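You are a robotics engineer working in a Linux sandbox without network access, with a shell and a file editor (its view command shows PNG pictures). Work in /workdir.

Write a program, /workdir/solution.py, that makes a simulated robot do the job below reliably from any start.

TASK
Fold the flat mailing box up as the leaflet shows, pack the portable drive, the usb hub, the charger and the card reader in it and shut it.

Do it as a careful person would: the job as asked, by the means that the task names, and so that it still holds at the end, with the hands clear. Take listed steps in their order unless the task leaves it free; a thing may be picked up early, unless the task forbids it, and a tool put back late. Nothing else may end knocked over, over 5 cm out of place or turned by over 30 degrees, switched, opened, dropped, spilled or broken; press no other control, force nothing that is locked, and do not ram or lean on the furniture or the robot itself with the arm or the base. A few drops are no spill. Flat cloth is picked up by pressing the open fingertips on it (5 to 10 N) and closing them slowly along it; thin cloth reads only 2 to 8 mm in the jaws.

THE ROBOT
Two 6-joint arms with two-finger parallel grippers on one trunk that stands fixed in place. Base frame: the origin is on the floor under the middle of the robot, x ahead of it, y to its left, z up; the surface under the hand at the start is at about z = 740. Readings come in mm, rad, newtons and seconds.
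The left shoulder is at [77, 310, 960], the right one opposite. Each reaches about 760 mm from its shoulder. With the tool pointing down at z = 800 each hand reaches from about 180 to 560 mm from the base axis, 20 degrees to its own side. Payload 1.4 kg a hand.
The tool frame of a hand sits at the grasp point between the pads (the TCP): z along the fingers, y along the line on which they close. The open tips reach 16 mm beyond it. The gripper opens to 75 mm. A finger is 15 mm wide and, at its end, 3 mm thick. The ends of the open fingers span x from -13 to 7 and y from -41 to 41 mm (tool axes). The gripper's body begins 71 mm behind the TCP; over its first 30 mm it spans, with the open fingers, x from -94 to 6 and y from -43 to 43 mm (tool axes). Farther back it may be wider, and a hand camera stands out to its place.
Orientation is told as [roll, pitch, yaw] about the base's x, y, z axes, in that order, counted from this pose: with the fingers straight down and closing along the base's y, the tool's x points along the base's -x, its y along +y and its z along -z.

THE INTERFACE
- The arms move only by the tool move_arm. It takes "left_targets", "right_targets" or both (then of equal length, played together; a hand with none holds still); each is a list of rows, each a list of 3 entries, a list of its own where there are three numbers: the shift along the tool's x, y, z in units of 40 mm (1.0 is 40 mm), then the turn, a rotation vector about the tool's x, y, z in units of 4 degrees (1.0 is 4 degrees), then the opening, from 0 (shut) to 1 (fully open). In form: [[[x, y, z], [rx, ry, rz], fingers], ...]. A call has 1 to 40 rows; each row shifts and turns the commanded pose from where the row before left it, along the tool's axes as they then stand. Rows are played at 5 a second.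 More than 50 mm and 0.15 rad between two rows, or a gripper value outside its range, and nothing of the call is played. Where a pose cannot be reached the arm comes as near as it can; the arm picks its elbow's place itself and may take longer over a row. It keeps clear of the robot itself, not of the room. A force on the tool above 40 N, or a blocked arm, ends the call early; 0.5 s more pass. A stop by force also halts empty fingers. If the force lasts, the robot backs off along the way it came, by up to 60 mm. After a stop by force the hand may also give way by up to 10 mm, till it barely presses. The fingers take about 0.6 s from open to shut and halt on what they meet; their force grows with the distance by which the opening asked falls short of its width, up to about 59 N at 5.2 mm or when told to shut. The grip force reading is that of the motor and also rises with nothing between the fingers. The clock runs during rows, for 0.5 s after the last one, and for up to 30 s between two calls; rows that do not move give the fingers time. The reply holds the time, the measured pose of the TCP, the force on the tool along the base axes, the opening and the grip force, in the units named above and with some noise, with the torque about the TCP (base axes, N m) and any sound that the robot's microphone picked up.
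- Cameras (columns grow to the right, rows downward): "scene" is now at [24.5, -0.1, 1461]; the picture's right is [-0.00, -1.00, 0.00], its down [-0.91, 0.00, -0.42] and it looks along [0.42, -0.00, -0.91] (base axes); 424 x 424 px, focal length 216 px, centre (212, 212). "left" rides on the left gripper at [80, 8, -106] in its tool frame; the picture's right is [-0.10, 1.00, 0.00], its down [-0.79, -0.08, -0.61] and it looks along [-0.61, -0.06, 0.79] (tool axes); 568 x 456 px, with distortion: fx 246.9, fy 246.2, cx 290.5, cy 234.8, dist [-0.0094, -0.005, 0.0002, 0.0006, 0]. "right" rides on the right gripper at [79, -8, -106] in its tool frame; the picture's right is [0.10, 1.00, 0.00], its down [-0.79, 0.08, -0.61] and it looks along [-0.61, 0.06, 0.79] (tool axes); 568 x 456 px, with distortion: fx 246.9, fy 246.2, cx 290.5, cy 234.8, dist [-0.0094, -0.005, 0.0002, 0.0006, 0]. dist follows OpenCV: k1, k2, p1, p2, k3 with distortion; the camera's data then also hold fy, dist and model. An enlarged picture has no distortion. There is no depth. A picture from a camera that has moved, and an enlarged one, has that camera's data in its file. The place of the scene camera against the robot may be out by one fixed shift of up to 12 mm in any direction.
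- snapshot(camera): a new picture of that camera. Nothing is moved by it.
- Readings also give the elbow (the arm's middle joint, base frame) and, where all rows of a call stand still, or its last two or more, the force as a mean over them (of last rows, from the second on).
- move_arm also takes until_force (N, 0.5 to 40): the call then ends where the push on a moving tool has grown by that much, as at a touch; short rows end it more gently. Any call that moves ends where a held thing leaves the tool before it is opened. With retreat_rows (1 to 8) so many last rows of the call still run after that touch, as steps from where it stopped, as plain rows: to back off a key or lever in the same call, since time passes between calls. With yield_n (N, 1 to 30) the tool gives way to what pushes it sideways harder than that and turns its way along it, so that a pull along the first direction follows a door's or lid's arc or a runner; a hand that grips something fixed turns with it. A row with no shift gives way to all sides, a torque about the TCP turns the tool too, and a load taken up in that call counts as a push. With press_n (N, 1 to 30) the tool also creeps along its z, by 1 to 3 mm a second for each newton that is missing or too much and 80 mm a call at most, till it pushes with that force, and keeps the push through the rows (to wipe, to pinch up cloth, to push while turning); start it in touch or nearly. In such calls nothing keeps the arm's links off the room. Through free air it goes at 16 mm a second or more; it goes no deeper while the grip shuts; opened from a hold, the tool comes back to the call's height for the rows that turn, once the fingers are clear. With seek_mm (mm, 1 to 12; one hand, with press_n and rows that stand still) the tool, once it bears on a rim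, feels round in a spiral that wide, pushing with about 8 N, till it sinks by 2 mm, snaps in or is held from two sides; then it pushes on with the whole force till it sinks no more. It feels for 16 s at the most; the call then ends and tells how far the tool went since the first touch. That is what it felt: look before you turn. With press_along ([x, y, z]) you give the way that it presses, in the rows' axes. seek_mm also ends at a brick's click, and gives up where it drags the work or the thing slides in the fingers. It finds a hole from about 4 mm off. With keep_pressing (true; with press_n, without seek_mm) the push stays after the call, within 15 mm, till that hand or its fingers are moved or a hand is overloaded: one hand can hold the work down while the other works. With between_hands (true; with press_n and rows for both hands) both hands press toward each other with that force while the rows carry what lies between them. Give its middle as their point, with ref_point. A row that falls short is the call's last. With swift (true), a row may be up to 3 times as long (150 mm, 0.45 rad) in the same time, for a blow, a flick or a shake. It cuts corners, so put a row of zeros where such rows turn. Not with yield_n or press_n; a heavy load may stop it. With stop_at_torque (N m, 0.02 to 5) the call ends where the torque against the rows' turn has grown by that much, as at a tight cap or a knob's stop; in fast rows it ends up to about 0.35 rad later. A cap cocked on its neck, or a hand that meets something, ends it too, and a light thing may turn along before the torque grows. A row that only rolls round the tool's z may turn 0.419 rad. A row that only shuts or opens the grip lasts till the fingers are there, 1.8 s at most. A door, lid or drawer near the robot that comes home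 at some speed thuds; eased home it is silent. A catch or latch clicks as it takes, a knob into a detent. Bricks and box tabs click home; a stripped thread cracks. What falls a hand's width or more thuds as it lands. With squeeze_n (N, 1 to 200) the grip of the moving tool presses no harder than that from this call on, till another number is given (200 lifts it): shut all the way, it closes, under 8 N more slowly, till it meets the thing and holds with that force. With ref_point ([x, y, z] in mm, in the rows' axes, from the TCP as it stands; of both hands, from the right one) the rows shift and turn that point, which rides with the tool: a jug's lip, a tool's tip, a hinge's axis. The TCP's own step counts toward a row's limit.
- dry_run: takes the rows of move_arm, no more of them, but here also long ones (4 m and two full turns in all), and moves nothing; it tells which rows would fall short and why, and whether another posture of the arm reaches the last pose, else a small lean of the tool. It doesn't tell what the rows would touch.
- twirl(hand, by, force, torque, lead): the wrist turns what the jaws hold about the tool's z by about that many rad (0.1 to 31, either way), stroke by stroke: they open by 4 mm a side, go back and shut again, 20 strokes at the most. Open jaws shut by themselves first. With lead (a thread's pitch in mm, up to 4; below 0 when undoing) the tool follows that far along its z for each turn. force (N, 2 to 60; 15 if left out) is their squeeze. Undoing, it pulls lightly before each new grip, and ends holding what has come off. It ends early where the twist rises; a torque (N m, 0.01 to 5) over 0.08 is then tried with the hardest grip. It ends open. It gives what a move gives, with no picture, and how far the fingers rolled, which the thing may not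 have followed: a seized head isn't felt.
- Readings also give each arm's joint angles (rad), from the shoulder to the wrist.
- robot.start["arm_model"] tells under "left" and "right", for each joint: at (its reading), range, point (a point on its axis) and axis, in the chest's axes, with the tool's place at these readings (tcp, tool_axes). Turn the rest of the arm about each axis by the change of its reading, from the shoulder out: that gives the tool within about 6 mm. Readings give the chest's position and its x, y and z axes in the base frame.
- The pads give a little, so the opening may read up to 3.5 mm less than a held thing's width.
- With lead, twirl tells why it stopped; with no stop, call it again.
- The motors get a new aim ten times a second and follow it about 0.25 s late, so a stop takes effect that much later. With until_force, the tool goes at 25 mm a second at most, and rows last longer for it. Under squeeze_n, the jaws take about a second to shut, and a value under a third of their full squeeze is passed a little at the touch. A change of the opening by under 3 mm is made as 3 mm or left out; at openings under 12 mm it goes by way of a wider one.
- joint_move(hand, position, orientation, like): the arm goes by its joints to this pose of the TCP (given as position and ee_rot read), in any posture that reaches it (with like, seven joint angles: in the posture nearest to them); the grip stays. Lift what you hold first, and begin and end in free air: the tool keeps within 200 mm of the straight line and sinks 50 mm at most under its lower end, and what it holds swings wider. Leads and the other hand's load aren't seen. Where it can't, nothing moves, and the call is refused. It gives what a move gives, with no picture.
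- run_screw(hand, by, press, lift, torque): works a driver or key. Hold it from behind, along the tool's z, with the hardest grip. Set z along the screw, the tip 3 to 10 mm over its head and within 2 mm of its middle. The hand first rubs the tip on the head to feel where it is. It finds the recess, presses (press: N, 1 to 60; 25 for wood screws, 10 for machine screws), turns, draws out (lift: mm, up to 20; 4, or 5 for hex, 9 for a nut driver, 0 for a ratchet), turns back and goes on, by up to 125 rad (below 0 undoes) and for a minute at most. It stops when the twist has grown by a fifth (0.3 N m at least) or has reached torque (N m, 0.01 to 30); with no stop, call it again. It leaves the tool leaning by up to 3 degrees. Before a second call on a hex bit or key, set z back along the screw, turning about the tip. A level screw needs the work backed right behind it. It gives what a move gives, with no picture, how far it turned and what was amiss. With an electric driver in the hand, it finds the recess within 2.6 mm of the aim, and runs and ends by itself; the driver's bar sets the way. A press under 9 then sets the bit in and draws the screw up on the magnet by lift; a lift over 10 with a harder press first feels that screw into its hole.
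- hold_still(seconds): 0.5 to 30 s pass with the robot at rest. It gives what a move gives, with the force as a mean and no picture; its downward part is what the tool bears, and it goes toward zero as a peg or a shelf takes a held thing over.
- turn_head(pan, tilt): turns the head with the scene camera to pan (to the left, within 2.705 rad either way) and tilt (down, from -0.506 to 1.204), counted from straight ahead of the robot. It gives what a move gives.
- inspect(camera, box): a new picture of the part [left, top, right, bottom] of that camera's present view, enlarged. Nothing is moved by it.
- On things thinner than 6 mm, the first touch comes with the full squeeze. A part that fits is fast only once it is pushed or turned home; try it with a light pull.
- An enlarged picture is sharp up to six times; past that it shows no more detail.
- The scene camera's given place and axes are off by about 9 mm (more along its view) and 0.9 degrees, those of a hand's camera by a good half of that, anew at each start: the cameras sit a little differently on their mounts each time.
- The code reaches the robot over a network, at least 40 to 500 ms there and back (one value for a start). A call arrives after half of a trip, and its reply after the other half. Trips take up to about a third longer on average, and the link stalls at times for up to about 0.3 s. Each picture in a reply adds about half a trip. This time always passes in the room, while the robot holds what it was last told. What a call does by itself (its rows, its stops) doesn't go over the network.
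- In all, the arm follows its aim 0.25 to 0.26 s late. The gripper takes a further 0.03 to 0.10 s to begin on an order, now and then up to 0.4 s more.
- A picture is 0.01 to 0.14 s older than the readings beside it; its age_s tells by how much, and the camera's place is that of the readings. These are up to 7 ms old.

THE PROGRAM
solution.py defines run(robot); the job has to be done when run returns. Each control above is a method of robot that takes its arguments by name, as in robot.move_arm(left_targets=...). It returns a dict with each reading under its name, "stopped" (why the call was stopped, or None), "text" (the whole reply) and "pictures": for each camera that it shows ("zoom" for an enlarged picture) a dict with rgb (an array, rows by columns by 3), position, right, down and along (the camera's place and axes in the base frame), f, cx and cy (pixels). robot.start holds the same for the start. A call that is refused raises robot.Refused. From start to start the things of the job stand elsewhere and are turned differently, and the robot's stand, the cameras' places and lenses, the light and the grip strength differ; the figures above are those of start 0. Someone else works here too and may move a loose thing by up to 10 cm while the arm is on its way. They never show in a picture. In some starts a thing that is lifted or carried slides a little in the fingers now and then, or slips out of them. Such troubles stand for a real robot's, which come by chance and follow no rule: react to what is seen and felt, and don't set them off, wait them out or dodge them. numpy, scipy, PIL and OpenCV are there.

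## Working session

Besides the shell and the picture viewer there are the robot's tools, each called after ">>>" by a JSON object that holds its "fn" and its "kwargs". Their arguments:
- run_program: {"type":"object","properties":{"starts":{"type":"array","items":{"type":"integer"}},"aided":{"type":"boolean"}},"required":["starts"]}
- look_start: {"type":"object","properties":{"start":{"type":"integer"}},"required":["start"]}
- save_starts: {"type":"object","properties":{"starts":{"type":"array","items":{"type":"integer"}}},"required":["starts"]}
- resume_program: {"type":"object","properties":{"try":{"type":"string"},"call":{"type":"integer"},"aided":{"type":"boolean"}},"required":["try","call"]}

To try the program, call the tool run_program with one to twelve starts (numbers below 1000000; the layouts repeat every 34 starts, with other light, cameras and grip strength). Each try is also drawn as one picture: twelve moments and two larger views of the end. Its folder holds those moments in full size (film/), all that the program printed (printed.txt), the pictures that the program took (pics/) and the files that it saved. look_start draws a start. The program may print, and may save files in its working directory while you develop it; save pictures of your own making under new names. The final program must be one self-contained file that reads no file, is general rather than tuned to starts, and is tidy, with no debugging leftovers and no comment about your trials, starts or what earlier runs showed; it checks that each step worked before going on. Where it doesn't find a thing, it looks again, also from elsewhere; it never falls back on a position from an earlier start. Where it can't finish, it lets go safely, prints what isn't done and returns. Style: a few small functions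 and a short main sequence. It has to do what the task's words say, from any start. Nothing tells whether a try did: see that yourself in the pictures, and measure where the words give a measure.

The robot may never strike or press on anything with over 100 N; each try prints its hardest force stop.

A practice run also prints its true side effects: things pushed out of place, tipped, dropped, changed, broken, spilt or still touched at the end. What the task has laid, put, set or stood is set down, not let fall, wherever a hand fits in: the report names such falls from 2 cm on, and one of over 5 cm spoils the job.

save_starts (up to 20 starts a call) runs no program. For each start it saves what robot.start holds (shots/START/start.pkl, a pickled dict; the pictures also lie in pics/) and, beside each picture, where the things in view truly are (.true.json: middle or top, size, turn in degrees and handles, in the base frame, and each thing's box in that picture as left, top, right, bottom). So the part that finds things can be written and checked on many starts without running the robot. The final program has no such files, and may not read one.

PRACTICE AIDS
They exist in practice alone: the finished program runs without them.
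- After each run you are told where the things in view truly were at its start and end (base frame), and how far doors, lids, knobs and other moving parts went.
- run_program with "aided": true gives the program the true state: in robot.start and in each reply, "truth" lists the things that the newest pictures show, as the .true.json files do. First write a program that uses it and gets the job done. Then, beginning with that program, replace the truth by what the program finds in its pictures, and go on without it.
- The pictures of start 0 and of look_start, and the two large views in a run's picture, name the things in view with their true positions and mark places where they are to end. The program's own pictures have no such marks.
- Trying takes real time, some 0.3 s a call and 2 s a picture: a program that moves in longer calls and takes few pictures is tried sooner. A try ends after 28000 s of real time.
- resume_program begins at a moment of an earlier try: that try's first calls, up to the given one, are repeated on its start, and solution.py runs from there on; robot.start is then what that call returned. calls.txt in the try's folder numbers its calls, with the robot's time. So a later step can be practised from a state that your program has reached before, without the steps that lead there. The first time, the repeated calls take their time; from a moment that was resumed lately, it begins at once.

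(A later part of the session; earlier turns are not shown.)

```bash
cd /workdir && cat src/f_*.py src/g_*.py
```

```text
# ------------------------------------------------------------------------------------ holding the box

SIDE_WALL = 101.6
RIM = 46.3


def leaning(side, lean, pitch, turn=0):
    """Axes of a hand that leans out to its own side, for a box that is turned by -turn."""
    return rot(UP, turn) @ tool(side * lean, pitch)


def reach_over(rig, side, point, force, lean, pitch, turn=0):
    """Bring the shut fingers over a point, tilted otherwise if need be; give the aim that presses on it."""
    tilts = [leaning(side, *tilt, turn) for more in range(0, 21, 2)
             for tilt in ((lean + more, pitch - more), (lean, pitch + more))]
    corners = [TIP + np.clip(-10 * axes[2], -1, 1) * [7, 2.5, 0] for axes in tilts]
    aim = rig.first_reachable(side, [Aim(point, axes, 0, -force * UP, at) for axes, at in zip(tilts, corners)])
    rig.swing({side: aim.but(p=(*aim.p[:2], 64), F=NO_FORCE)})
    return aim


def hold_down(rig, side, *how):
    aim = reach_over(rig, side, *how)
    rig.move(side, aim.but(p=aim.p + 9 * UP, F=NO_FORCE))
    rig.move(side, aim.but(F=NO_FORCE), aim, step=10, force_step=4)


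def lift_off(rig, side):
    rig.move(side, dict(F=NO_FORCE), vec(*rig.aim(side).p[:2], 80), force_step=5)


def raised(rig, side, aim, height):
    """An aim lifted by a height; where the wrist does not bend so far, the fingers tilt away from the robot."""
    above, across = aim.shifted(height * UP), rot(UP, -rig.box.place[2]) @ V
    tilted = (above.but(R=rot(across, -tilt) @ aim.R) for tilt in (0, 4, 8, 12))
    return next((option for option in tilted if rig.can(side, option)), above)


def come_down(rig, side, aim, height=50):
    rig.swing({side: raised(rig, side, aim, height)})
    rig.move(side, aim, slack=10)


def touch_table(rig, side, aim, slide):
    """Set the shut fingers on the table and draw them a little along it; tell the height felt."""
    come_down(rig, side, aim.shifted(10 * UP), 60)
    rig.move(side, aim.p + 6 * UP, aim.p, dict(F=-4 * UP), aim.p + slide, step=2.5, force_step=1.4)
    return rig.tip(side)[2]


def wall_axes(side, angle):
    """The way up a side wall, and the way square to it into the box."""
    c, s = cos_sin(angle)
    return vec(0, side * c, s), vec(0, -side * s, c)


def side_grip(side, u=0, angle=84, height=22, pitch=-8):
    point = vec(u, side * SIDE_WALL, CARD / 2) + height * wall_axes(side, angle)[0]
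    return Aim(point, leaning(side, 90 - angle, pitch), 38)


FRONT_GRIP = Aim((-68, -15, 28), tool(-24, yaw=90), 34)


def grip_wall(rig, side, aim, force=0):
    come_down(rig, side, aim)
    rig.move(side, dict(g=0))
    if not 1 < rig.opening(side) < 12:
        raise Trouble('the fingers missed the wall')
    rig.move(side, dict(F=-force * UP))


def release_wall(rig, side):
    loose = rig.aim(side).but(g=30, F=NO_FORCE)
    rig.move(side, dict(F=NO_FORCE), *[loose] * 3, raised(rig, side, loose, 55))


def way_between(places):
    """Places of the box in small steps."""
    counts = [int(max(norm((b - a)[:2]) / 12, abs(b - a)[2] / 4.5)) + 2 for a, b in zip(places, places[1:])]
    return np.concatenate([np.linspace(a, b, n)[1:] for a, b, n in zip(places, places[1:], counts)])


def slide_box(rig, *goals):
    """Take the box by a wall that stands and slide it over the table."""
    way = way_between([rig.box.place, *map(np.array, goals)])
    grips = [(RIGHT, FRONT_GRIP)] if is_rolled(rig.box) else []
    grips += [(side, side_grip(side, u)) for u in (0, -30, 30) for side in HANDS if side_is_up(rig.box, side)]
    for side, grip in grips:
        if rig.can(side, grip, grip.shifted(50 * UP)) and all(rig.arms[side].can(grip.out_of(x)) for x in way):
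            grip_wall(rig, side, grip)
            rig.play({side: rig.arms[side].commands([grip.but(g=0).out_of(place) for place in way])})
            rig.box.place = way[-1]
            release_wall(rig, side)
            return
    raise Trouble('no hand can slide the box')


# ------------------------------------------------------------------------------------ steps 2 to 6
# Card springs back by about half of what it is folded, so every crease is folded well past its goal.

WALLS = ['front', ('side', LEFT), ('side', RIGHT)]
TRAY = dict.fromkeys([*WALLS, 'top', 'inner', ('front ear', LEFT), ('front ear', RIGHT)], 90)


def side_is_up(box, side):
    return box.folds['side', side] > 68


def pry_side(rig, side, height):
    """Push on a flat side wall's cut edge and lift it by friction, so that a finger fits under it."""
    inward, held = -side * V, rig.aim(-side).F

    def edge(angle, push, lift):
        up, normal = wall_axes(side, angle)
        return dict(p=vec(0, side * SIDE_WALL, height) + 45 * up, F=lift * normal - push * up)

    rig.move_both({side: [edge(0, 13, -3)], -side: [dict(F=held - 6.5 * inward)]}, force_step=2)
    rig.move(side, edge(0, 13, 0), edge(10, 13, 3), *[edge(angle, 13, 5) for angle in (20, 30, 40, 48)],
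             step=1.5, force_step=1, slack=99)
    rig.move_both({side: [edge(35, 3, 1), dict(p=(0, side * 155, 20), F=NO_FORCE)], -side: [dict(F=held)]},
                  step=8, force_step=3)


def fold_side(rig, side):
    """One hand holds the base down; the other gets under the side wall and folds it right over."""
    def under(angle, force, radius=36, inwards=0):
        up, normal = wall_axes(side, angle)
        return dict(p=vec(0, side * (SIDE_WALL + 2 * up[2]), height + CARD / 2 - 3 * normal[2]) + radius * up,
                    F=(force * normal - inwards * up) * (angle > rig.box.folds['side', side] - 8))

    hold_down(rig, -side, (0, -side * 58, CARD), 22, 15, -10)
    finger = Aim((0, side * 155, 0), leaning(side, -2, 0), at=(0, -2 * side, 16))
    height = touch_table(rig, side, finger, -side * 8 * V)
    if rig.box.folds['side', side] > 20:
        rig.move(side, dict(F=-side * 5 * V - 2 * UP), slack=99)
    if side * rig.tip(side)[1] > 134:
        pry_side(rig, side, height)
    low = rig.first_reachable(side, (finger.but(p=(0, side * 155, height + 2 + pitch / 10), R=leaning(side, 30, pitch))
                                     for pitch in range(0, 26, 5)))
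    rig.move(side, low, dict(p=low.p - side * 10 * V, F=-side * 3 * V), step=6)
    rig.move(side, under(20, 4, 41, 4), under(30, 4, 40, 4), under(45, 5, 38, 2), under(60, 5),
             dict(under(70, 4), R=leaning(side, 20, 0)), step=5)
    rig.move(side, *[under(angle, 4) for angle in range(80, 131, 10)], under(140, 8), under(150, 15),
             under(164, 22), step=8)
    rig.move(side, under(130, 2), under(110, 0), (0, side * 110, 70), step=12, force_step=4)
    lift_off(rig, -side)
    rig.box.folds |= {('side', side): 83, ('front ear', side): -36, ('back ear', side): -36}


def turn_ear(rig, side, end, start, flipped=False):
    """Take an ear between the nearly shut fingers and turn it as far as the wrist goes; tell where it rests."""
    up, inward = wall_axes(side, 82)
    axis, crease = np.cross(end * U, inward), vec(68.2 * end, side * SIDE_WALL, CARD / 2) + 26 * up
    radius, pitch = (35, -18) if flipped else (35, -10) if end > 0 else (47, 0)

    def fork(angle, opening, force=0, ahead=0):
        axes = tool(side * 8, pitch * np.clip((110 - angle) / 70, 0, 1), 180 * flipped)
        return Aim(crease + rot(axis, angle) @ U * end * radius + inward * np.clip(angle / 10 - 10, 0, 5),
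                   rot(axis, angle + ahead) @ axes, opening, force * rot(axis, angle) @ inward, (3, 0, 16))

    def loose(angle, opening, rise=45):
        return rig.first_reachable(side, (fork(angle, opening, 0, ahead) for ahead in range(0, 33, 3)), rise)

    come_down(rig, side, loose(start, 36 if flipped else 48), 45)
    angles = [angle for angle in np.arange(start + 25, 161, 5) if rig.can(side, fork(angle, 6, 1.5))]
    if not angles:
        raise Trouble('the wrist cannot turn the ear')
    rig.move(side, loose(start + 5, 24), loose(start + 12, 12), loose(start + 20, 6), turn=7)
    rig.move(side, *[fork(angle, 6, 1.5) for angle in angles], turn=7)
    rest = 0.57 * (angles[-1] - 10)
    rig.move(side, *[loose(angle, 6, 0) for angle in np.linspace(angles[-1], rest, 6)], dict(g=30),
             raised(rig, side, loose(rest, 30, 0), 45), turn=8)
    return rest


def pinch_back_ear(rig, side):
    """Pinch a back ear flat against its side wall."""
    up, inward = wall_axes(side, 85)

    def jaws(angle, outside, shut=False):
        c, s = cos_sin(angle)
        gap = 34 * s + outside + CARD
        return Aim(vec(68.2 + 34 * c, side * SIDE_WALL, CARD / 2) + 24 * up + inward * (gap / 2 - outside - 1.3),
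                   leaning(side, 5, -8), 0 if shut else gap, at=(6.5, 0, 16))

    come_down(rig, side, jaws(55, 12), 40)
    rig.move(side, jaws(70, 10), jaws(90, 8), jaws(110, 5), jaws(130, 2), jaws(145, 0), jaws(160, 0),
             *[jaws(175, 0, True)] * 4, step=8)
    rig.move(side, jaws(160, 2), jaws(145, 3), *[jaws(angle, 4) for angle in (130, 110, 90, 75)], step=10)
    rig.move(side, rig.aim(side).p + 45 * UP)


def ear_is_in(box, name, side):
    return box.folds[name, side] > 70


def fold_ears(rig, side):
    """One hand holds the box by its wall; the other folds the ears of the opposite wall in."""
    folds = rig.box.folds
    grip_wall(rig, -side, side_grip(-side, 10), 3)
    if not ear_is_in(rig.box, 'back ear', side):
        if folds['back ear', side] < 60:
            turn_ear(rig, side, 1, max(folds['back ear', side] - 5, -22))
        pinch_back_ear(rig, side)
        folds['back ear', side] = 90
    if not ear_is_in(rig.box, 'front ear', side):
        if folds['front ear', side] < 28:
            folds['front ear', side] = turn_ear(rig, side, -1, max(folds['front ear', side] - 5, -22))
        folds['front ear', side] = turn_ear(rig, side, -1, folds['front ear', side], flipped=True)
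    release_wall(rig, -side)


def on_flap(end, first, second, radius, v=0, hinge=48):
    """A point of the front (-1) or back (1) panels, bent at the base and at a second crease; the normal there."""
    (c1, s1), (c2, s2), beyond = cos_sin(first), cos_sin(first + second), radius - hinge
    return vec(end * (71.6 + hinge * c1 + beyond * c2), v, CARD / 2 + hinge * s1 + beyond * s2), vec(-end * s2, 0, c2)


def raise_front(rig):
    """Hold the box by a side wall and stand it up on its front panels, so that the table folds them."""
    grip, crease = side_grip(LEFT, 0, 84, 19, 17), vec(-71.6, 0, CARD / 2)
    to_room = vec(460 - rig.box.place[0], np.clip(-5 - rig.box.place[1], -35, 0), 0)

    def tipped(angle, slope, share, force):
        """The base and the front panels at these angles to the table, a share of the way to where there is room."""
        turned = rot(V, -angle)
        point = crease + share * to_room + 94 * (rot(V, -slope) @ U - U) + turned @ (grip.p - crease)
        return Aim(point + 4 * (force < 0) * UP, turned @ grip.R, 0, -force * UP)

    grip_wall(rig, LEFT, grip)
    rig.move(LEFT, *[tipped(45 * k, 45 * k, k * k, -0.4) for k in np.linspace(0.1, 1, 10)])
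    rig.move(LEFT, *[tipped(45 + 43 * k, 45 - 45 * k, 1, min(12 * k, 2 + 3 * k)) for k in np.linspace(0, 1, 12)])
    rig.move(LEFT, tipped(70, 0, 1, 3), tipped(55, 0, 1, 1),
             *[tipped(40 * k, 0, k, -0.4) for k in np.linspace(1, 0, 6)], grip.but(g=0))
    release_wall(rig, LEFT)
    rig.box.folds['front'] = 42


def is_rolled(box):
    return min(box.folds[wall] for wall in WALLS) > 72 and box.folds['top'] + box.folds['inner'] > 150


def on_inner_wall(front, bend, opening, force=NO_FORCE):
    point, normal = on_flap(-1, front, bend, 87, -70)
    return Aim(point - 2.8 * normal, tool(yaw=90), opening, force, (0, -opening / 2 - 1.5, 16))


def lead_inner_wall(rig, most, farthest):
    """Lead the inner wall round the front wall's top, up to a force and an angle; tell whether it came down."""
    top, force, goal = vec(-69, -70, RIM), 4, None
    for _ in range(20):
        u, _, z = rig.tip(RIGHT) - top
        angle = (np.degrees(np.arctan2(u, z)) + 90) % 360 - 90
        rig.box.folds |= dict(front=52, top=min(angle / 2, 40), inner=max(angle - 85, 0))
        if goal:
            force = np.clip(force + (goal - angle - 3) * 0.2, 4, 12)
        if angle > farthest or (angle < 100 and force > most):
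            break
        goal = angle + 12
        c, s = cos_sin(goal)
        c2, s2 = cos_sin(max(angle + 6 + np.interp(angle, [60, 110], [8, 0]), 45))
        radius = np.interp(goal, [90, 130, 175], [37, 36, 34])
        rig.move(RIGHT, dict(p=top + radius * vec(s, 0, c), F=force * vec(c2, 0, -s2)), step=4)
    return angle > 142


def roll_inner_wall(rig):
    """With open jaws astride the front wall, roll the inner wall into the box.

    While its creases are stiff it pushes the ears in and could miss them, so the first strokes stop
    short and let the ears spring back.
    """
    folds = rig.box.folds
    front, bend = min(folds['front'], 62), folds['top'] + folds['inner']
    opening, off = (50, 12 * UP) if bend > 70 else (0, -16 * U)
    come_down(rig, RIGHT, on_inner_wall(front, bend, opening).shifted(off), 40)
    rig.move(RIGHT, on_inner_wall(front + 10, bend, opening, (1, 0, -opening / 25)), step=6)
    for limits in ((7, 73), (9, 86), (11, 142), *[(12, 142)] * 4):
        rig.move(RIGHT, on_inner_wall(76, bend + 5, max(opening, 30), (2, 0, -bend / 30)),
                 on_inner_wall(86, bend + 12, 50, (2.5, 0, -0.5 - min(bend / 16, 4))), step=6)
        if lead_inner_wall(rig, *limits):
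            return
        bend = folds['top'] + folds['inner']
        rig.move(RIGHT, on_inner_wall(84, bend + 15, 50, (1.5, 0, -2)), on_inner_wall(62, bend, 30), step=8)
    raise Trouble('the inner wall does not come down')


def squeeze_double_wall(rig):
    rig.move(RIGHT, dict(p=(-46, -70, 7), F=(-2.5, 0, -5)), dict(p=(-46, -70, 6), F=(-5, 0, 0)), step=3)
    for opening in (40, 32):
        rig.move(RIGHT, dict(p=(-46, -70, 6), g=opening, at=(0, -opening / 2 - 1.5, 16)), step=3)
    for _ in range(3):
        middle = -73 + min(rig.opening(RIGHT), 24) / 2
        rig.move(RIGHT, dict(p=(middle, -70, 7), g=0, at=TIP, F=NO_FORCE), step=3, squeeze_n=200)
    rig.box.folds |= dict(top=52, inner=62)


def roll_front(rig):
    """One hand rolls the inner wall over and squeezes it upright; the other presses till its tabs click."""
    rig.clicks = 0
    hold_down(rig, LEFT, (42, 12, CARD), 24, 27, 0)
    roll_inner_wall(rig)
    squeeze_double_wall(rig)
    rig.move(LEFT, dict(F=NO_FORCE), (30, 58, 12), (22, 115, 80), force_step=5)
    hold_down(rig, LEFT, (-67, 77, RIM + 4), 28, 28, 5)
    for strokes in range(4):
        if strokes:
            rig.move(RIGHT, dict(F=NO_FORCE), *[dict(g=15)] * 2, (-69, -70, 14), step=4, force_step=5, squeeze_n=200)
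            rig.move(RIGHT, dict(g=0))
        for squeeze in (20, 12, 8):
            rig.move(RIGHT, dict(F=-5 * UP), dict(F=-15 * UP), squeeze_n=squeeze)
        if strokes and rig.clicks > 1:
            break
    rig.move_both({RIGHT: [dict(F=NO_FORCE)], LEFT: [dict(F=NO_FORCE), (-67, 90, 90)]}, force_step=5)
    rig.park(LEFT)
    rig.move(RIGHT, *[dict(g=19)] * 3, squeeze_n=200)
    rig.move(RIGHT, *[dict(g=45 if rig.clicks else 75)] * 3, rig.aim(RIGHT).p + 70 * UP)
    if rig.clicks:
        rig.box.folds |= TRAY


def raise_back(rig):
    """One hand tips the tray, so that a finger of the other gets under the lid and lifts the back wall."""
    beside = rig.first_reachable(RIGHT, (Aim((176.6, -150, 8), leaning(RIGHT, 45, -pitch))
                                         for pitch in range(5, 30, 4)))

    def under(angle, force, behind):
        point, normal = on_flap(1, angle, min(angle / 3, 6), 105, -110, 45)
        return beside.but(p=point - behind * normal, F=force * normal)

    grip_wall(rig, LEFT, side_grip(LEFT, -30, 90))
    grip = rig.aim(LEFT)
    rig.move(LEFT, dict(p=grip.p + 34 * UP, F=0.6 * UP))
    come_down(rig, RIGHT, beside, 60)
    rig.move(RIGHT, beside.shifted(38 * V), step=10)
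    rig.move_both({LEFT: [grip, dict(F=-8 * UP)], RIGHT: [under(8, 1.5, 0)]}, step=6)
    rig.move(RIGHT, *[under(angle, 2.4, np.interp(angle, [0, 45, 90], [18, 16, 8]))
                      for angle in range(17, 99, 9)], step=10)
    rig.move(RIGHT, under(80, 1.5, 16), under(60, 0.5, 16), under(45, 0, 16), under(32, 0, 16),
             under(32, 0, 16).shifted(-48 * V), step=15)
    release_wall(rig, LEFT)
    rig.box.folds |= dict(back=38, lid=2)
```

```bash
cd /workdir && cat src/h_*.py
```

```text
# ------------------------------------------------------------------------------------ packing

HOVER, OVER_DEVICES, OVER_WALL = 90, 27, 53
# How far a device in the box may reach to the front, the back and the sides.
WITHIN_WALLS, CLEAR_OF_FLAPS, WELL_CLEAR = (72, 73, 105), (57, 70, 91), (52, 62, 86)


def find_device(rig, device, view):
    """Look for a device in the scene camera's picture, then with each hand's camera."""
    place, score = device.find(view)
    if score > 0.3:
        close = rig.scene_view(placed(place, [(*corner, 0) for corner in rectangle(130, 130)]))
        close.table_colour = view.table_colour
        place, close_score = device.find(close, place)
        score = max(score, close_score)
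    for side, x in itertools.product(HANDS, (280, 400)):
        if score < 0.5:
            rig.swing({side: Aim((x, 160 * side, TABLE + 140), tool(), 75).into(rig.box.place)})
            place, score = device.find(rig.hand_view(side))
            rig.park()
    if score < 0.5:
        raise GiveUp(f'finding the {device.name}')
    return place


def widened(mask, margin):
    return cv2.dilate(np.uint8(mask), np.ones((2 * margin // CELL + 1,) * 2, np.uint8)) > 0


def hand_points(aim):
    balls = hand_balls(aim.g)
    return aim.p + (balls[:, :3] - aim.at) @ aim.R.T, balls[:, 3]


class Table:
    """Where the devices are, where the table is bare, and where other things stand on it."""

    def __init__(self, rig):
        view = rig.scene_view(table_corners())
        self.places = {device: find_device(rig, device, view) for device in DEVICES}
        shown = {device: from_above(view, view.cover([device.solid(place)], view.light.shape), 0, 0)
                 for device, place in self.places.items()}
        self.hidden = {device: widened(mask, 8) for device, mask in shown.items()}
        hue, blue, light = (cv2.blur(from_above(view, view.tones[..., k], 0, 9), (3, 3)) for k in range(3))
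        self.bare = (abs(hue) < 0.05) & (abs(blue) < 0.055) & (light > -0.4)
        strange = ((blue > 0.13) | (blue < -0.45) | (hue > 0.4)) & (light < 2)
        self.clutter = np.float32(strange & ~widened(sum(shown.values()), 12))

    def lies_in(self, device, area):
        return np.any(area & device.mask(self.places[device]))

    def brushes(self, aim):
        """How much of a hand comes down among the other things."""
        points, radii = hand_points(aim)
        depth = np.clip(1 - (points[:, 2] - radii - TABLE) / 92, 0, 1)
        return sample(self.clutter, (points - GRID[0, 0])[:, 1::-1] / CELL, 0) @ depth

    def spots(self, rig, device, area):
        """Handy bare places outside an area where a device has room however it is turned, the nearest first."""
        free = np.uint8((self.bare | self.hidden[device]) & ~widened(area, 4))
        room = CELL * cv2.distanceTransform(free, cv2.DIST_L2, 5) - np.hypot(device.length, device.width) / 2
        front = min(rig.box.place[0] - 100, *(place[0] for place in self.places.values()))
        handy = np.min([np.linalg.norm((GRID - arm.base)[..., :2], axis=-1) for arm in rig.arms.values()], 0) < 470
        points, place = GRID[::3, ::3][((room > 4) & handy & (GRID[..., 0] > front))[::3, ::3]], self.places[device]
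        points = sorted(points, key=lambda point: norm((point - place)[:2]))
        return [vec(x, y, place[2] + turn) for x, y, _ in points[:150:3] for turn in (0, -40, 40, -80, 80)]


def is_inside(box, device, place, room=WITHIN_WALLS):
    u, v, _ = seen_from(box.place, device.solid(place)).T
    return np.all(vec(-min(u), max(u), max(abs(v))) < room)


def slots(box, device, place):
    """Places across the box for a device that now lies at a place, its own slot first."""
    turn = (box.place[2] - place[2]) % 180 - 90
    shifts = sorted(itertools.product(range(-24, 25, 4), repeat=2), key=norm)
    goals = [vec(*placed(box.place, (*np.add(device.slot, shift), 0))[:2], place[2] + option)
             for shift in shifts for option in (turn, turn - np.copysign(180, turn))]
    return [goal for goal in goals if is_inside(box, device, goal, WELL_CLEAR)]


def carry_legs(box, device, start, goal):
    """Legs of (x, y, yaw, height) for a device: low all the way, but for where it crosses the box's wall."""
    stops = [(*start, 0), (*start, OVER_DEVICES), (*goal, OVER_DEVICES), (*goal, 0)]
    if is_inside(box, device, start):
        stops = np.add(stops, (0, 0, 0, CARD))
    elif is_inside(box, device, goal):
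        gate = (*placed(box.place, np.copysign(170, seen_from(box.place, start)[1]) * V)[:2], goal[2])
        stops[2:] = (*gate, OVER_DEVICES), (*gate, OVER_WALL), (*goal, OVER_WALL), (*goal, CARD)
    stops = np.array(stops)
    counts = [int(max(norm((b - a)[:2]) / 22, abs(b - a)[2] / 5.9, abs(b - a)[3] / 12)) + 2
              for a, b in zip(stops, stops[1:])]
    return [np.linspace(a, b, count) for a, b, count in zip(stops, stops[1:], counts)]


def holding(grip, place, height=0):
    return grip.shifted(height * UP).out_of(place)


class Move:
    """Plans and makes one move of a device, with the hand and the device clear of the box and the others."""

    def __init__(self, rig, table, device, tries=0, box=None):
        self.rig, self.table, self.device, self.tries, self.box = rig, table, device, tries, box or rig.box
        self.start, walls = table.places[device], self.box.points()
        self.in_box = is_inside(self.box, device, self.start)
        others = [other.points(place) for other, place in table.places.items() if other != device]
        self.obstacles = cKDTree(np.concatenate([walls[walls[:, 2] > TABLE + 6], *others]))

    def hand_fits(self, side, aim):
        points, radii = hand_points(aim)
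        return (self.rig.arms[side].can(aim, 0.08) and min(points[:, 2] - radii) > TABLE
                and min(self.obstacles.query(points)[0] - radii) > 0)

    def can_come_down(self, side, grip, place):
        return all(self.hand_fits(side, holding(grip, place, height)) for height in (0, 30, 60, HOVER))

    def clears_body(self, side, first, *aims):
        """Whether a hand keeps off the robot's body as it comes down to the first aim and goes on to the others."""
        return self.rig.clears_body(side, [first.but(g=75).shifted(HOVER * UP), first.shifted(45 * UP), first, *aims])

    def device_fits(self, stop):
        return self.obstacles.query(self.device.points(stop) + stop[3] * UP)[0].min() > 4.5

    def grips(self):
        """Hands and aims in the device's frame for taking it, the most upright and the least hemmed in first."""
        def cost(side, grip):
            return (np.arccos(-grip.R[2, 2]) * 6 + abs(grip.p[0]) / 6 + self.table.brushes(grip.out_of(self.start))
                    + norm((self.start - self.rig.arms[side].base)[:2]) / 50)

        opening = min(self.device.width + (12 if self.in_box else 22), 75)
        options = [(side, Aim((along, 0, 4 + abs(pitch) / 8), tool(0, pitch, turn), opening, at=(-3, 0, 16)))
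                   for side in HANDS for turn in (0, 180) for pitch in range(-30, 31, 10) for along in (0, -12, 12)]
        options = sorted((option for option in options if self.can_come_down(*option, self.start)),
                         key=lambda option: cost(*option))
        return [(side, grip) for side, grip in options[:14] if self.clears_body(side, holding(grip, self.start))]

    def plan(self, goals):
        """A hand, a grip and the first of the goals that the device can be carried to, or None."""
        grips = self.grips()
        for goal in goals if grips else ():
            legs = carry_legs(self.box, self.device, self.start, goal)
            stops = np.concatenate(legs[1:])[::-1]
            turns = [leg[k] for leg in legs for k in (0, len(leg) // 2)] + [stops[0], (*goal, HOVER)]
            for side, grip in grips if all(map(self.device_fits, stops[:-2])) else ():
                held = grip.but(g=self.device.width + 5)
                if (self.table.brushes(holding(held, goal)) < 1 and self.hand_fits(side, holding(held, goal, HOVER))
                        and all(self.hand_fits(side, holding(held, stop, stop[3])) for stop in stops)
                        and self.clears_body(side, *[holding(held, stop, stop[3]) for stop in turns])):
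                    return side, grip, goal
        return None

    def hover(self, side, grip):
        self.rig.park(-side)
        self.rig.swing({side: holding(grip.but(g=75), self.start, HOVER).into(self.box.place)})

    def look_closely(self, side, grip):
        """Check with the hand's camera that the device is still at its place, and tell that place more exactly.

        After two tries the scene camera's word is taken for it.
        """
        self.hover(side, grip)
        seen, score = self.device.find(self.rig.hand_view(side), self.start)
        if score > 0.4 and norm((seen - self.start)[:2]) < 15 and abs(seen[2] - self.start[2]) < 25:
            return seen
        if self.tries < 2:
            raise Trouble('it is not where it was')
        return self.start

    def carry(self, side, grip, goal):
        """Take the device to a goal and set it down; if something is in the way, it goes back to where it lay."""
        def aims(stops, opening=0):
            return [holding(grip.but(g=opening), stop, stop[3]).into(self.box.place) for stop in stops]

        rig, legs, way_back = self.rig, carry_legs(self.box, self.device, self.start, goal), []
        self.hover(side, grip)
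        rig.move(side, *aims([(*self.start, 60), (*self.start, 30)], grip.g))
        rig.move(side, *aims(legs[0][:1], grip.g), step=10, slack=8)
        rig.move(side, dict(g=0))
        if abs(rig.opening(side) - self.device.width) > 6 and abs(rig.opening(side) - self.device.height) > 3:
            raise Trouble('the fingers missed it')
        for leg in legs:
            rig.move(side, *aims(leg[1:]), slack=99)
            way_back = [*leg[::-1], *way_back]
            if norm(rig.aim(side).p - rig.tip(side)) > 9:
                rig.move(side, *aims(way_back))
                break
        rig.move(side, dict(F=-2 * UP))
        rig.move(side, *[dict(g=rig.opening(side) + 7)] * 3, dict(F=NO_FORCE))
        rig.move(side, rig.aim(side).p + HOVER * UP, step=18)

    def handier_place(self, side, area):
        """A place that the device can be slid to over bare table, out of an area and easier to take it from."""
        device, start = self.device, self.start
        free, handy = self.table.bare | self.table.hidden[device], vec(380, 240 * side, start[2])
        shifts = [rot(UP, angle) @ U * length for angle in range(0, 360, 15) for length in (30, 60, 90, 120)]
        goals = [start + shift for shift in shifts if np.sum(device.mask(start, start + shift) & ~free) < 8]
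        crowded = 3 * area + widened(self.table.clutter, 28)
        return min(goals, key=lambda place: norm(place - handy) + np.sum(device.mask(place) * crowded), default=start)

    def ways_to_draw(self, goal, sides):
        """Yield hands, with their aims in the device's frame for touching it and for pulling it to a goal.

        It is pressed behind its middle, so that it does not tip; fingers that slant much hook its far edge.
        """
        start, device = self.start, self.device
        way = seen_from(start, frame(goal)[0]) / max(norm((goal - start)[:2]), 1)
        edge = 1 / max(*abs(way[:2]) / (device.length / 2, device.width / 2), 0.01)
        holds = [*[(pitch, 7, 0, 8) for pitch in (0, -15, 15, -30, 30)], (-40, 7, 0, 7),
                 (-46, edge + 6, 6, 4), (-53, edge + 6, 6, 4), (-46, 9, 0, 6.3), (-46, 2, 0, 6.3)]
        for side, (pitch, behind, below, force), turn in itertools.product(sides, holds, (0, 45, -45, 90, -90)):
            x, y, _ = start - self.rig.arms[side].base
            axes = tool(0, pitch, np.degrees(np.arctan2(y, x)) - start[2] + turn)
            touch = Aim((device.height - below) * UP - behind * way, axes, at=(np.clip(-pitch, -7, 7), 0, 16))
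            pull = touch.but(F=force * (0.54 * way - UP))
            aims = [holding(aim, place) for aim, place in ((touch, start), (pull, start), (pull, goal), (touch, goal))]
            if (self.can_come_down(side, touch, start) and self.can_come_down(side, touch, goal)
                    and self.rig.arms[side].can(aims[1], 0.03) and self.clears_body(side, *aims)):
                yield side, touch, pull

    def draw(self, area):
        """Press on the device and slide it: in the box to its slot, else to a handier place."""
        rig, device, start = self.rig, self.device, self.start
        side = LEFT if start[1] > self.box.place[1] else RIGHT
        goal = vec(*slots(self.box, device, start)[0][:2], start[2]) if self.in_box else self.handier_place(side, area)
        ways = list(itertools.islice(self.ways_to_draw(goal, (side, -side)), self.tries // 2 + 1))
        if not ways:
            raise Trouble('no hand reaches it')
        side, touch, pull = ways[-1]
        self.look_closely(side, touch)
        first, last = holding(touch, start).into(self.box.place), holding(pull, goal).into(self.box.place)
        rig.move(side, *[first.shifted(height * UP) for height in (60, 40, 20, 10)])
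        rig.move(side, first, dict(F=last.F * UP), step=5)
        rig.move(side, dict(F=last.F), last, step=10, slack=50)
        rig.move(side, dict(F=-3 * UP), dict(F=NO_FORCE), last.p + HOVER * UP)

    def make(self, goals, area=False):
        """Carry the device to one of the goals; where that cannot be done, or keeps failing, draw it nearer."""
        def act():
            plan = self.tries % 4 < 3 and self.plan(goals)
            if plan:
                self.start = self.look_closely(*plan[:2])
                plan = self.plan(goals)
            return self.carry(*plan) if plan else self.draw(area)

        attempt(self.rig, f'moving the {self.device.name}', act)


def work_area(rig, first, work):
    """Mask of the table that the box and the fingers need, from where the box is now to its work place."""
    box = rig.box
    parts = [(place, mirrored(BLANK)) for place in (box.place, *way_between([box.place, work]))]
    parts += [(work, rectangle(50, 70) + middle) for middle in ((183, -135), (-135, -125), (10, -147 * first))]
    if not side_is_up(box, first):
        parts += [(box.place, rectangle(50, 70) + (10, 147 * first))]
    return widened(sum(grid_mask(placed(place, [(u, v, 0) for u, v in outline])) for place, outline in parts), 4)


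def choose_work(rig):
    """The side wall to begin with, and a work place in good reach that has few devices in its way."""
    table = Table(rig)
    first = min(HANDS, key=lambda side: norm(placed(rig.box.place, 147 * side * V) - rig.arms[side].base))

    def cost(work):
        area = work_area(rig, first, work)
        blocked = sum(table.lies_in(device, area) for device in DEVICES)
        cluttered = np.sum(table.clutter * area * (GRID[..., 0] > 230)) / 50
        return blocked + cluttered + norm((work - rig.box.place)[:2]) / 200

    in_reach = [vec(x, y, 0) for x in (351, 371, 391) for y in range(-100, 26, 25) if x - y <= 451]
    return first, min(in_reach, key=cost)


def clear_way(rig, first, work):
    """Move aside the devices that lie in the way, and fetch those that could not be packed from where they lie."""
    tray = Box(work, TRAY | {'back': 38, ('back ear', LEFT): 90, ('back ear', RIGHT): 90})
    tries = dict.fromkeys(DEVICES, 0)

    def is_amiss(device):
        goals = slots(tray, device, table.places[device])[:2]
        return table.lies_in(device, area) or not Move(rig, table, device, box=tray).plan(goals)

    while True:
        table, area = Table(rig), work_area(rig, first, work)
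        amiss = [device for device in DEVICES if tries[device] < 4 and is_amiss(device)]
        if not amiss:
            return
        device = min(amiss, key=tries.get)
        Move(rig, table, device, tries[device]).make(table.spots(rig, device, area), widened(area, 8))
        tries[device] += 1


def pack(rig):
    """Put the devices in the box, till a picture shows them all inside and out of the flaps' way."""
    tries = dict.fromkeys(DEVICES, 0)
    while True:
        table = Table(rig)
        left = [device for device, place in table.places.items()
                if not is_inside(rig.box, device, place, CLEAR_OF_FLAPS if tries[device] < 5 else WITHIN_WALLS)]
        if not left:
            return
        device = min(left, key=lambda device: tries[device] // 3)
        if tries[device] == 9:
            raise GiveUp('packing the ' + ' and the '.join(device.name for device in left))
        Move(rig, table, device, tries[device]).make(slots(rig.box, device, table.places[device]))
        tries[device] += 1
```

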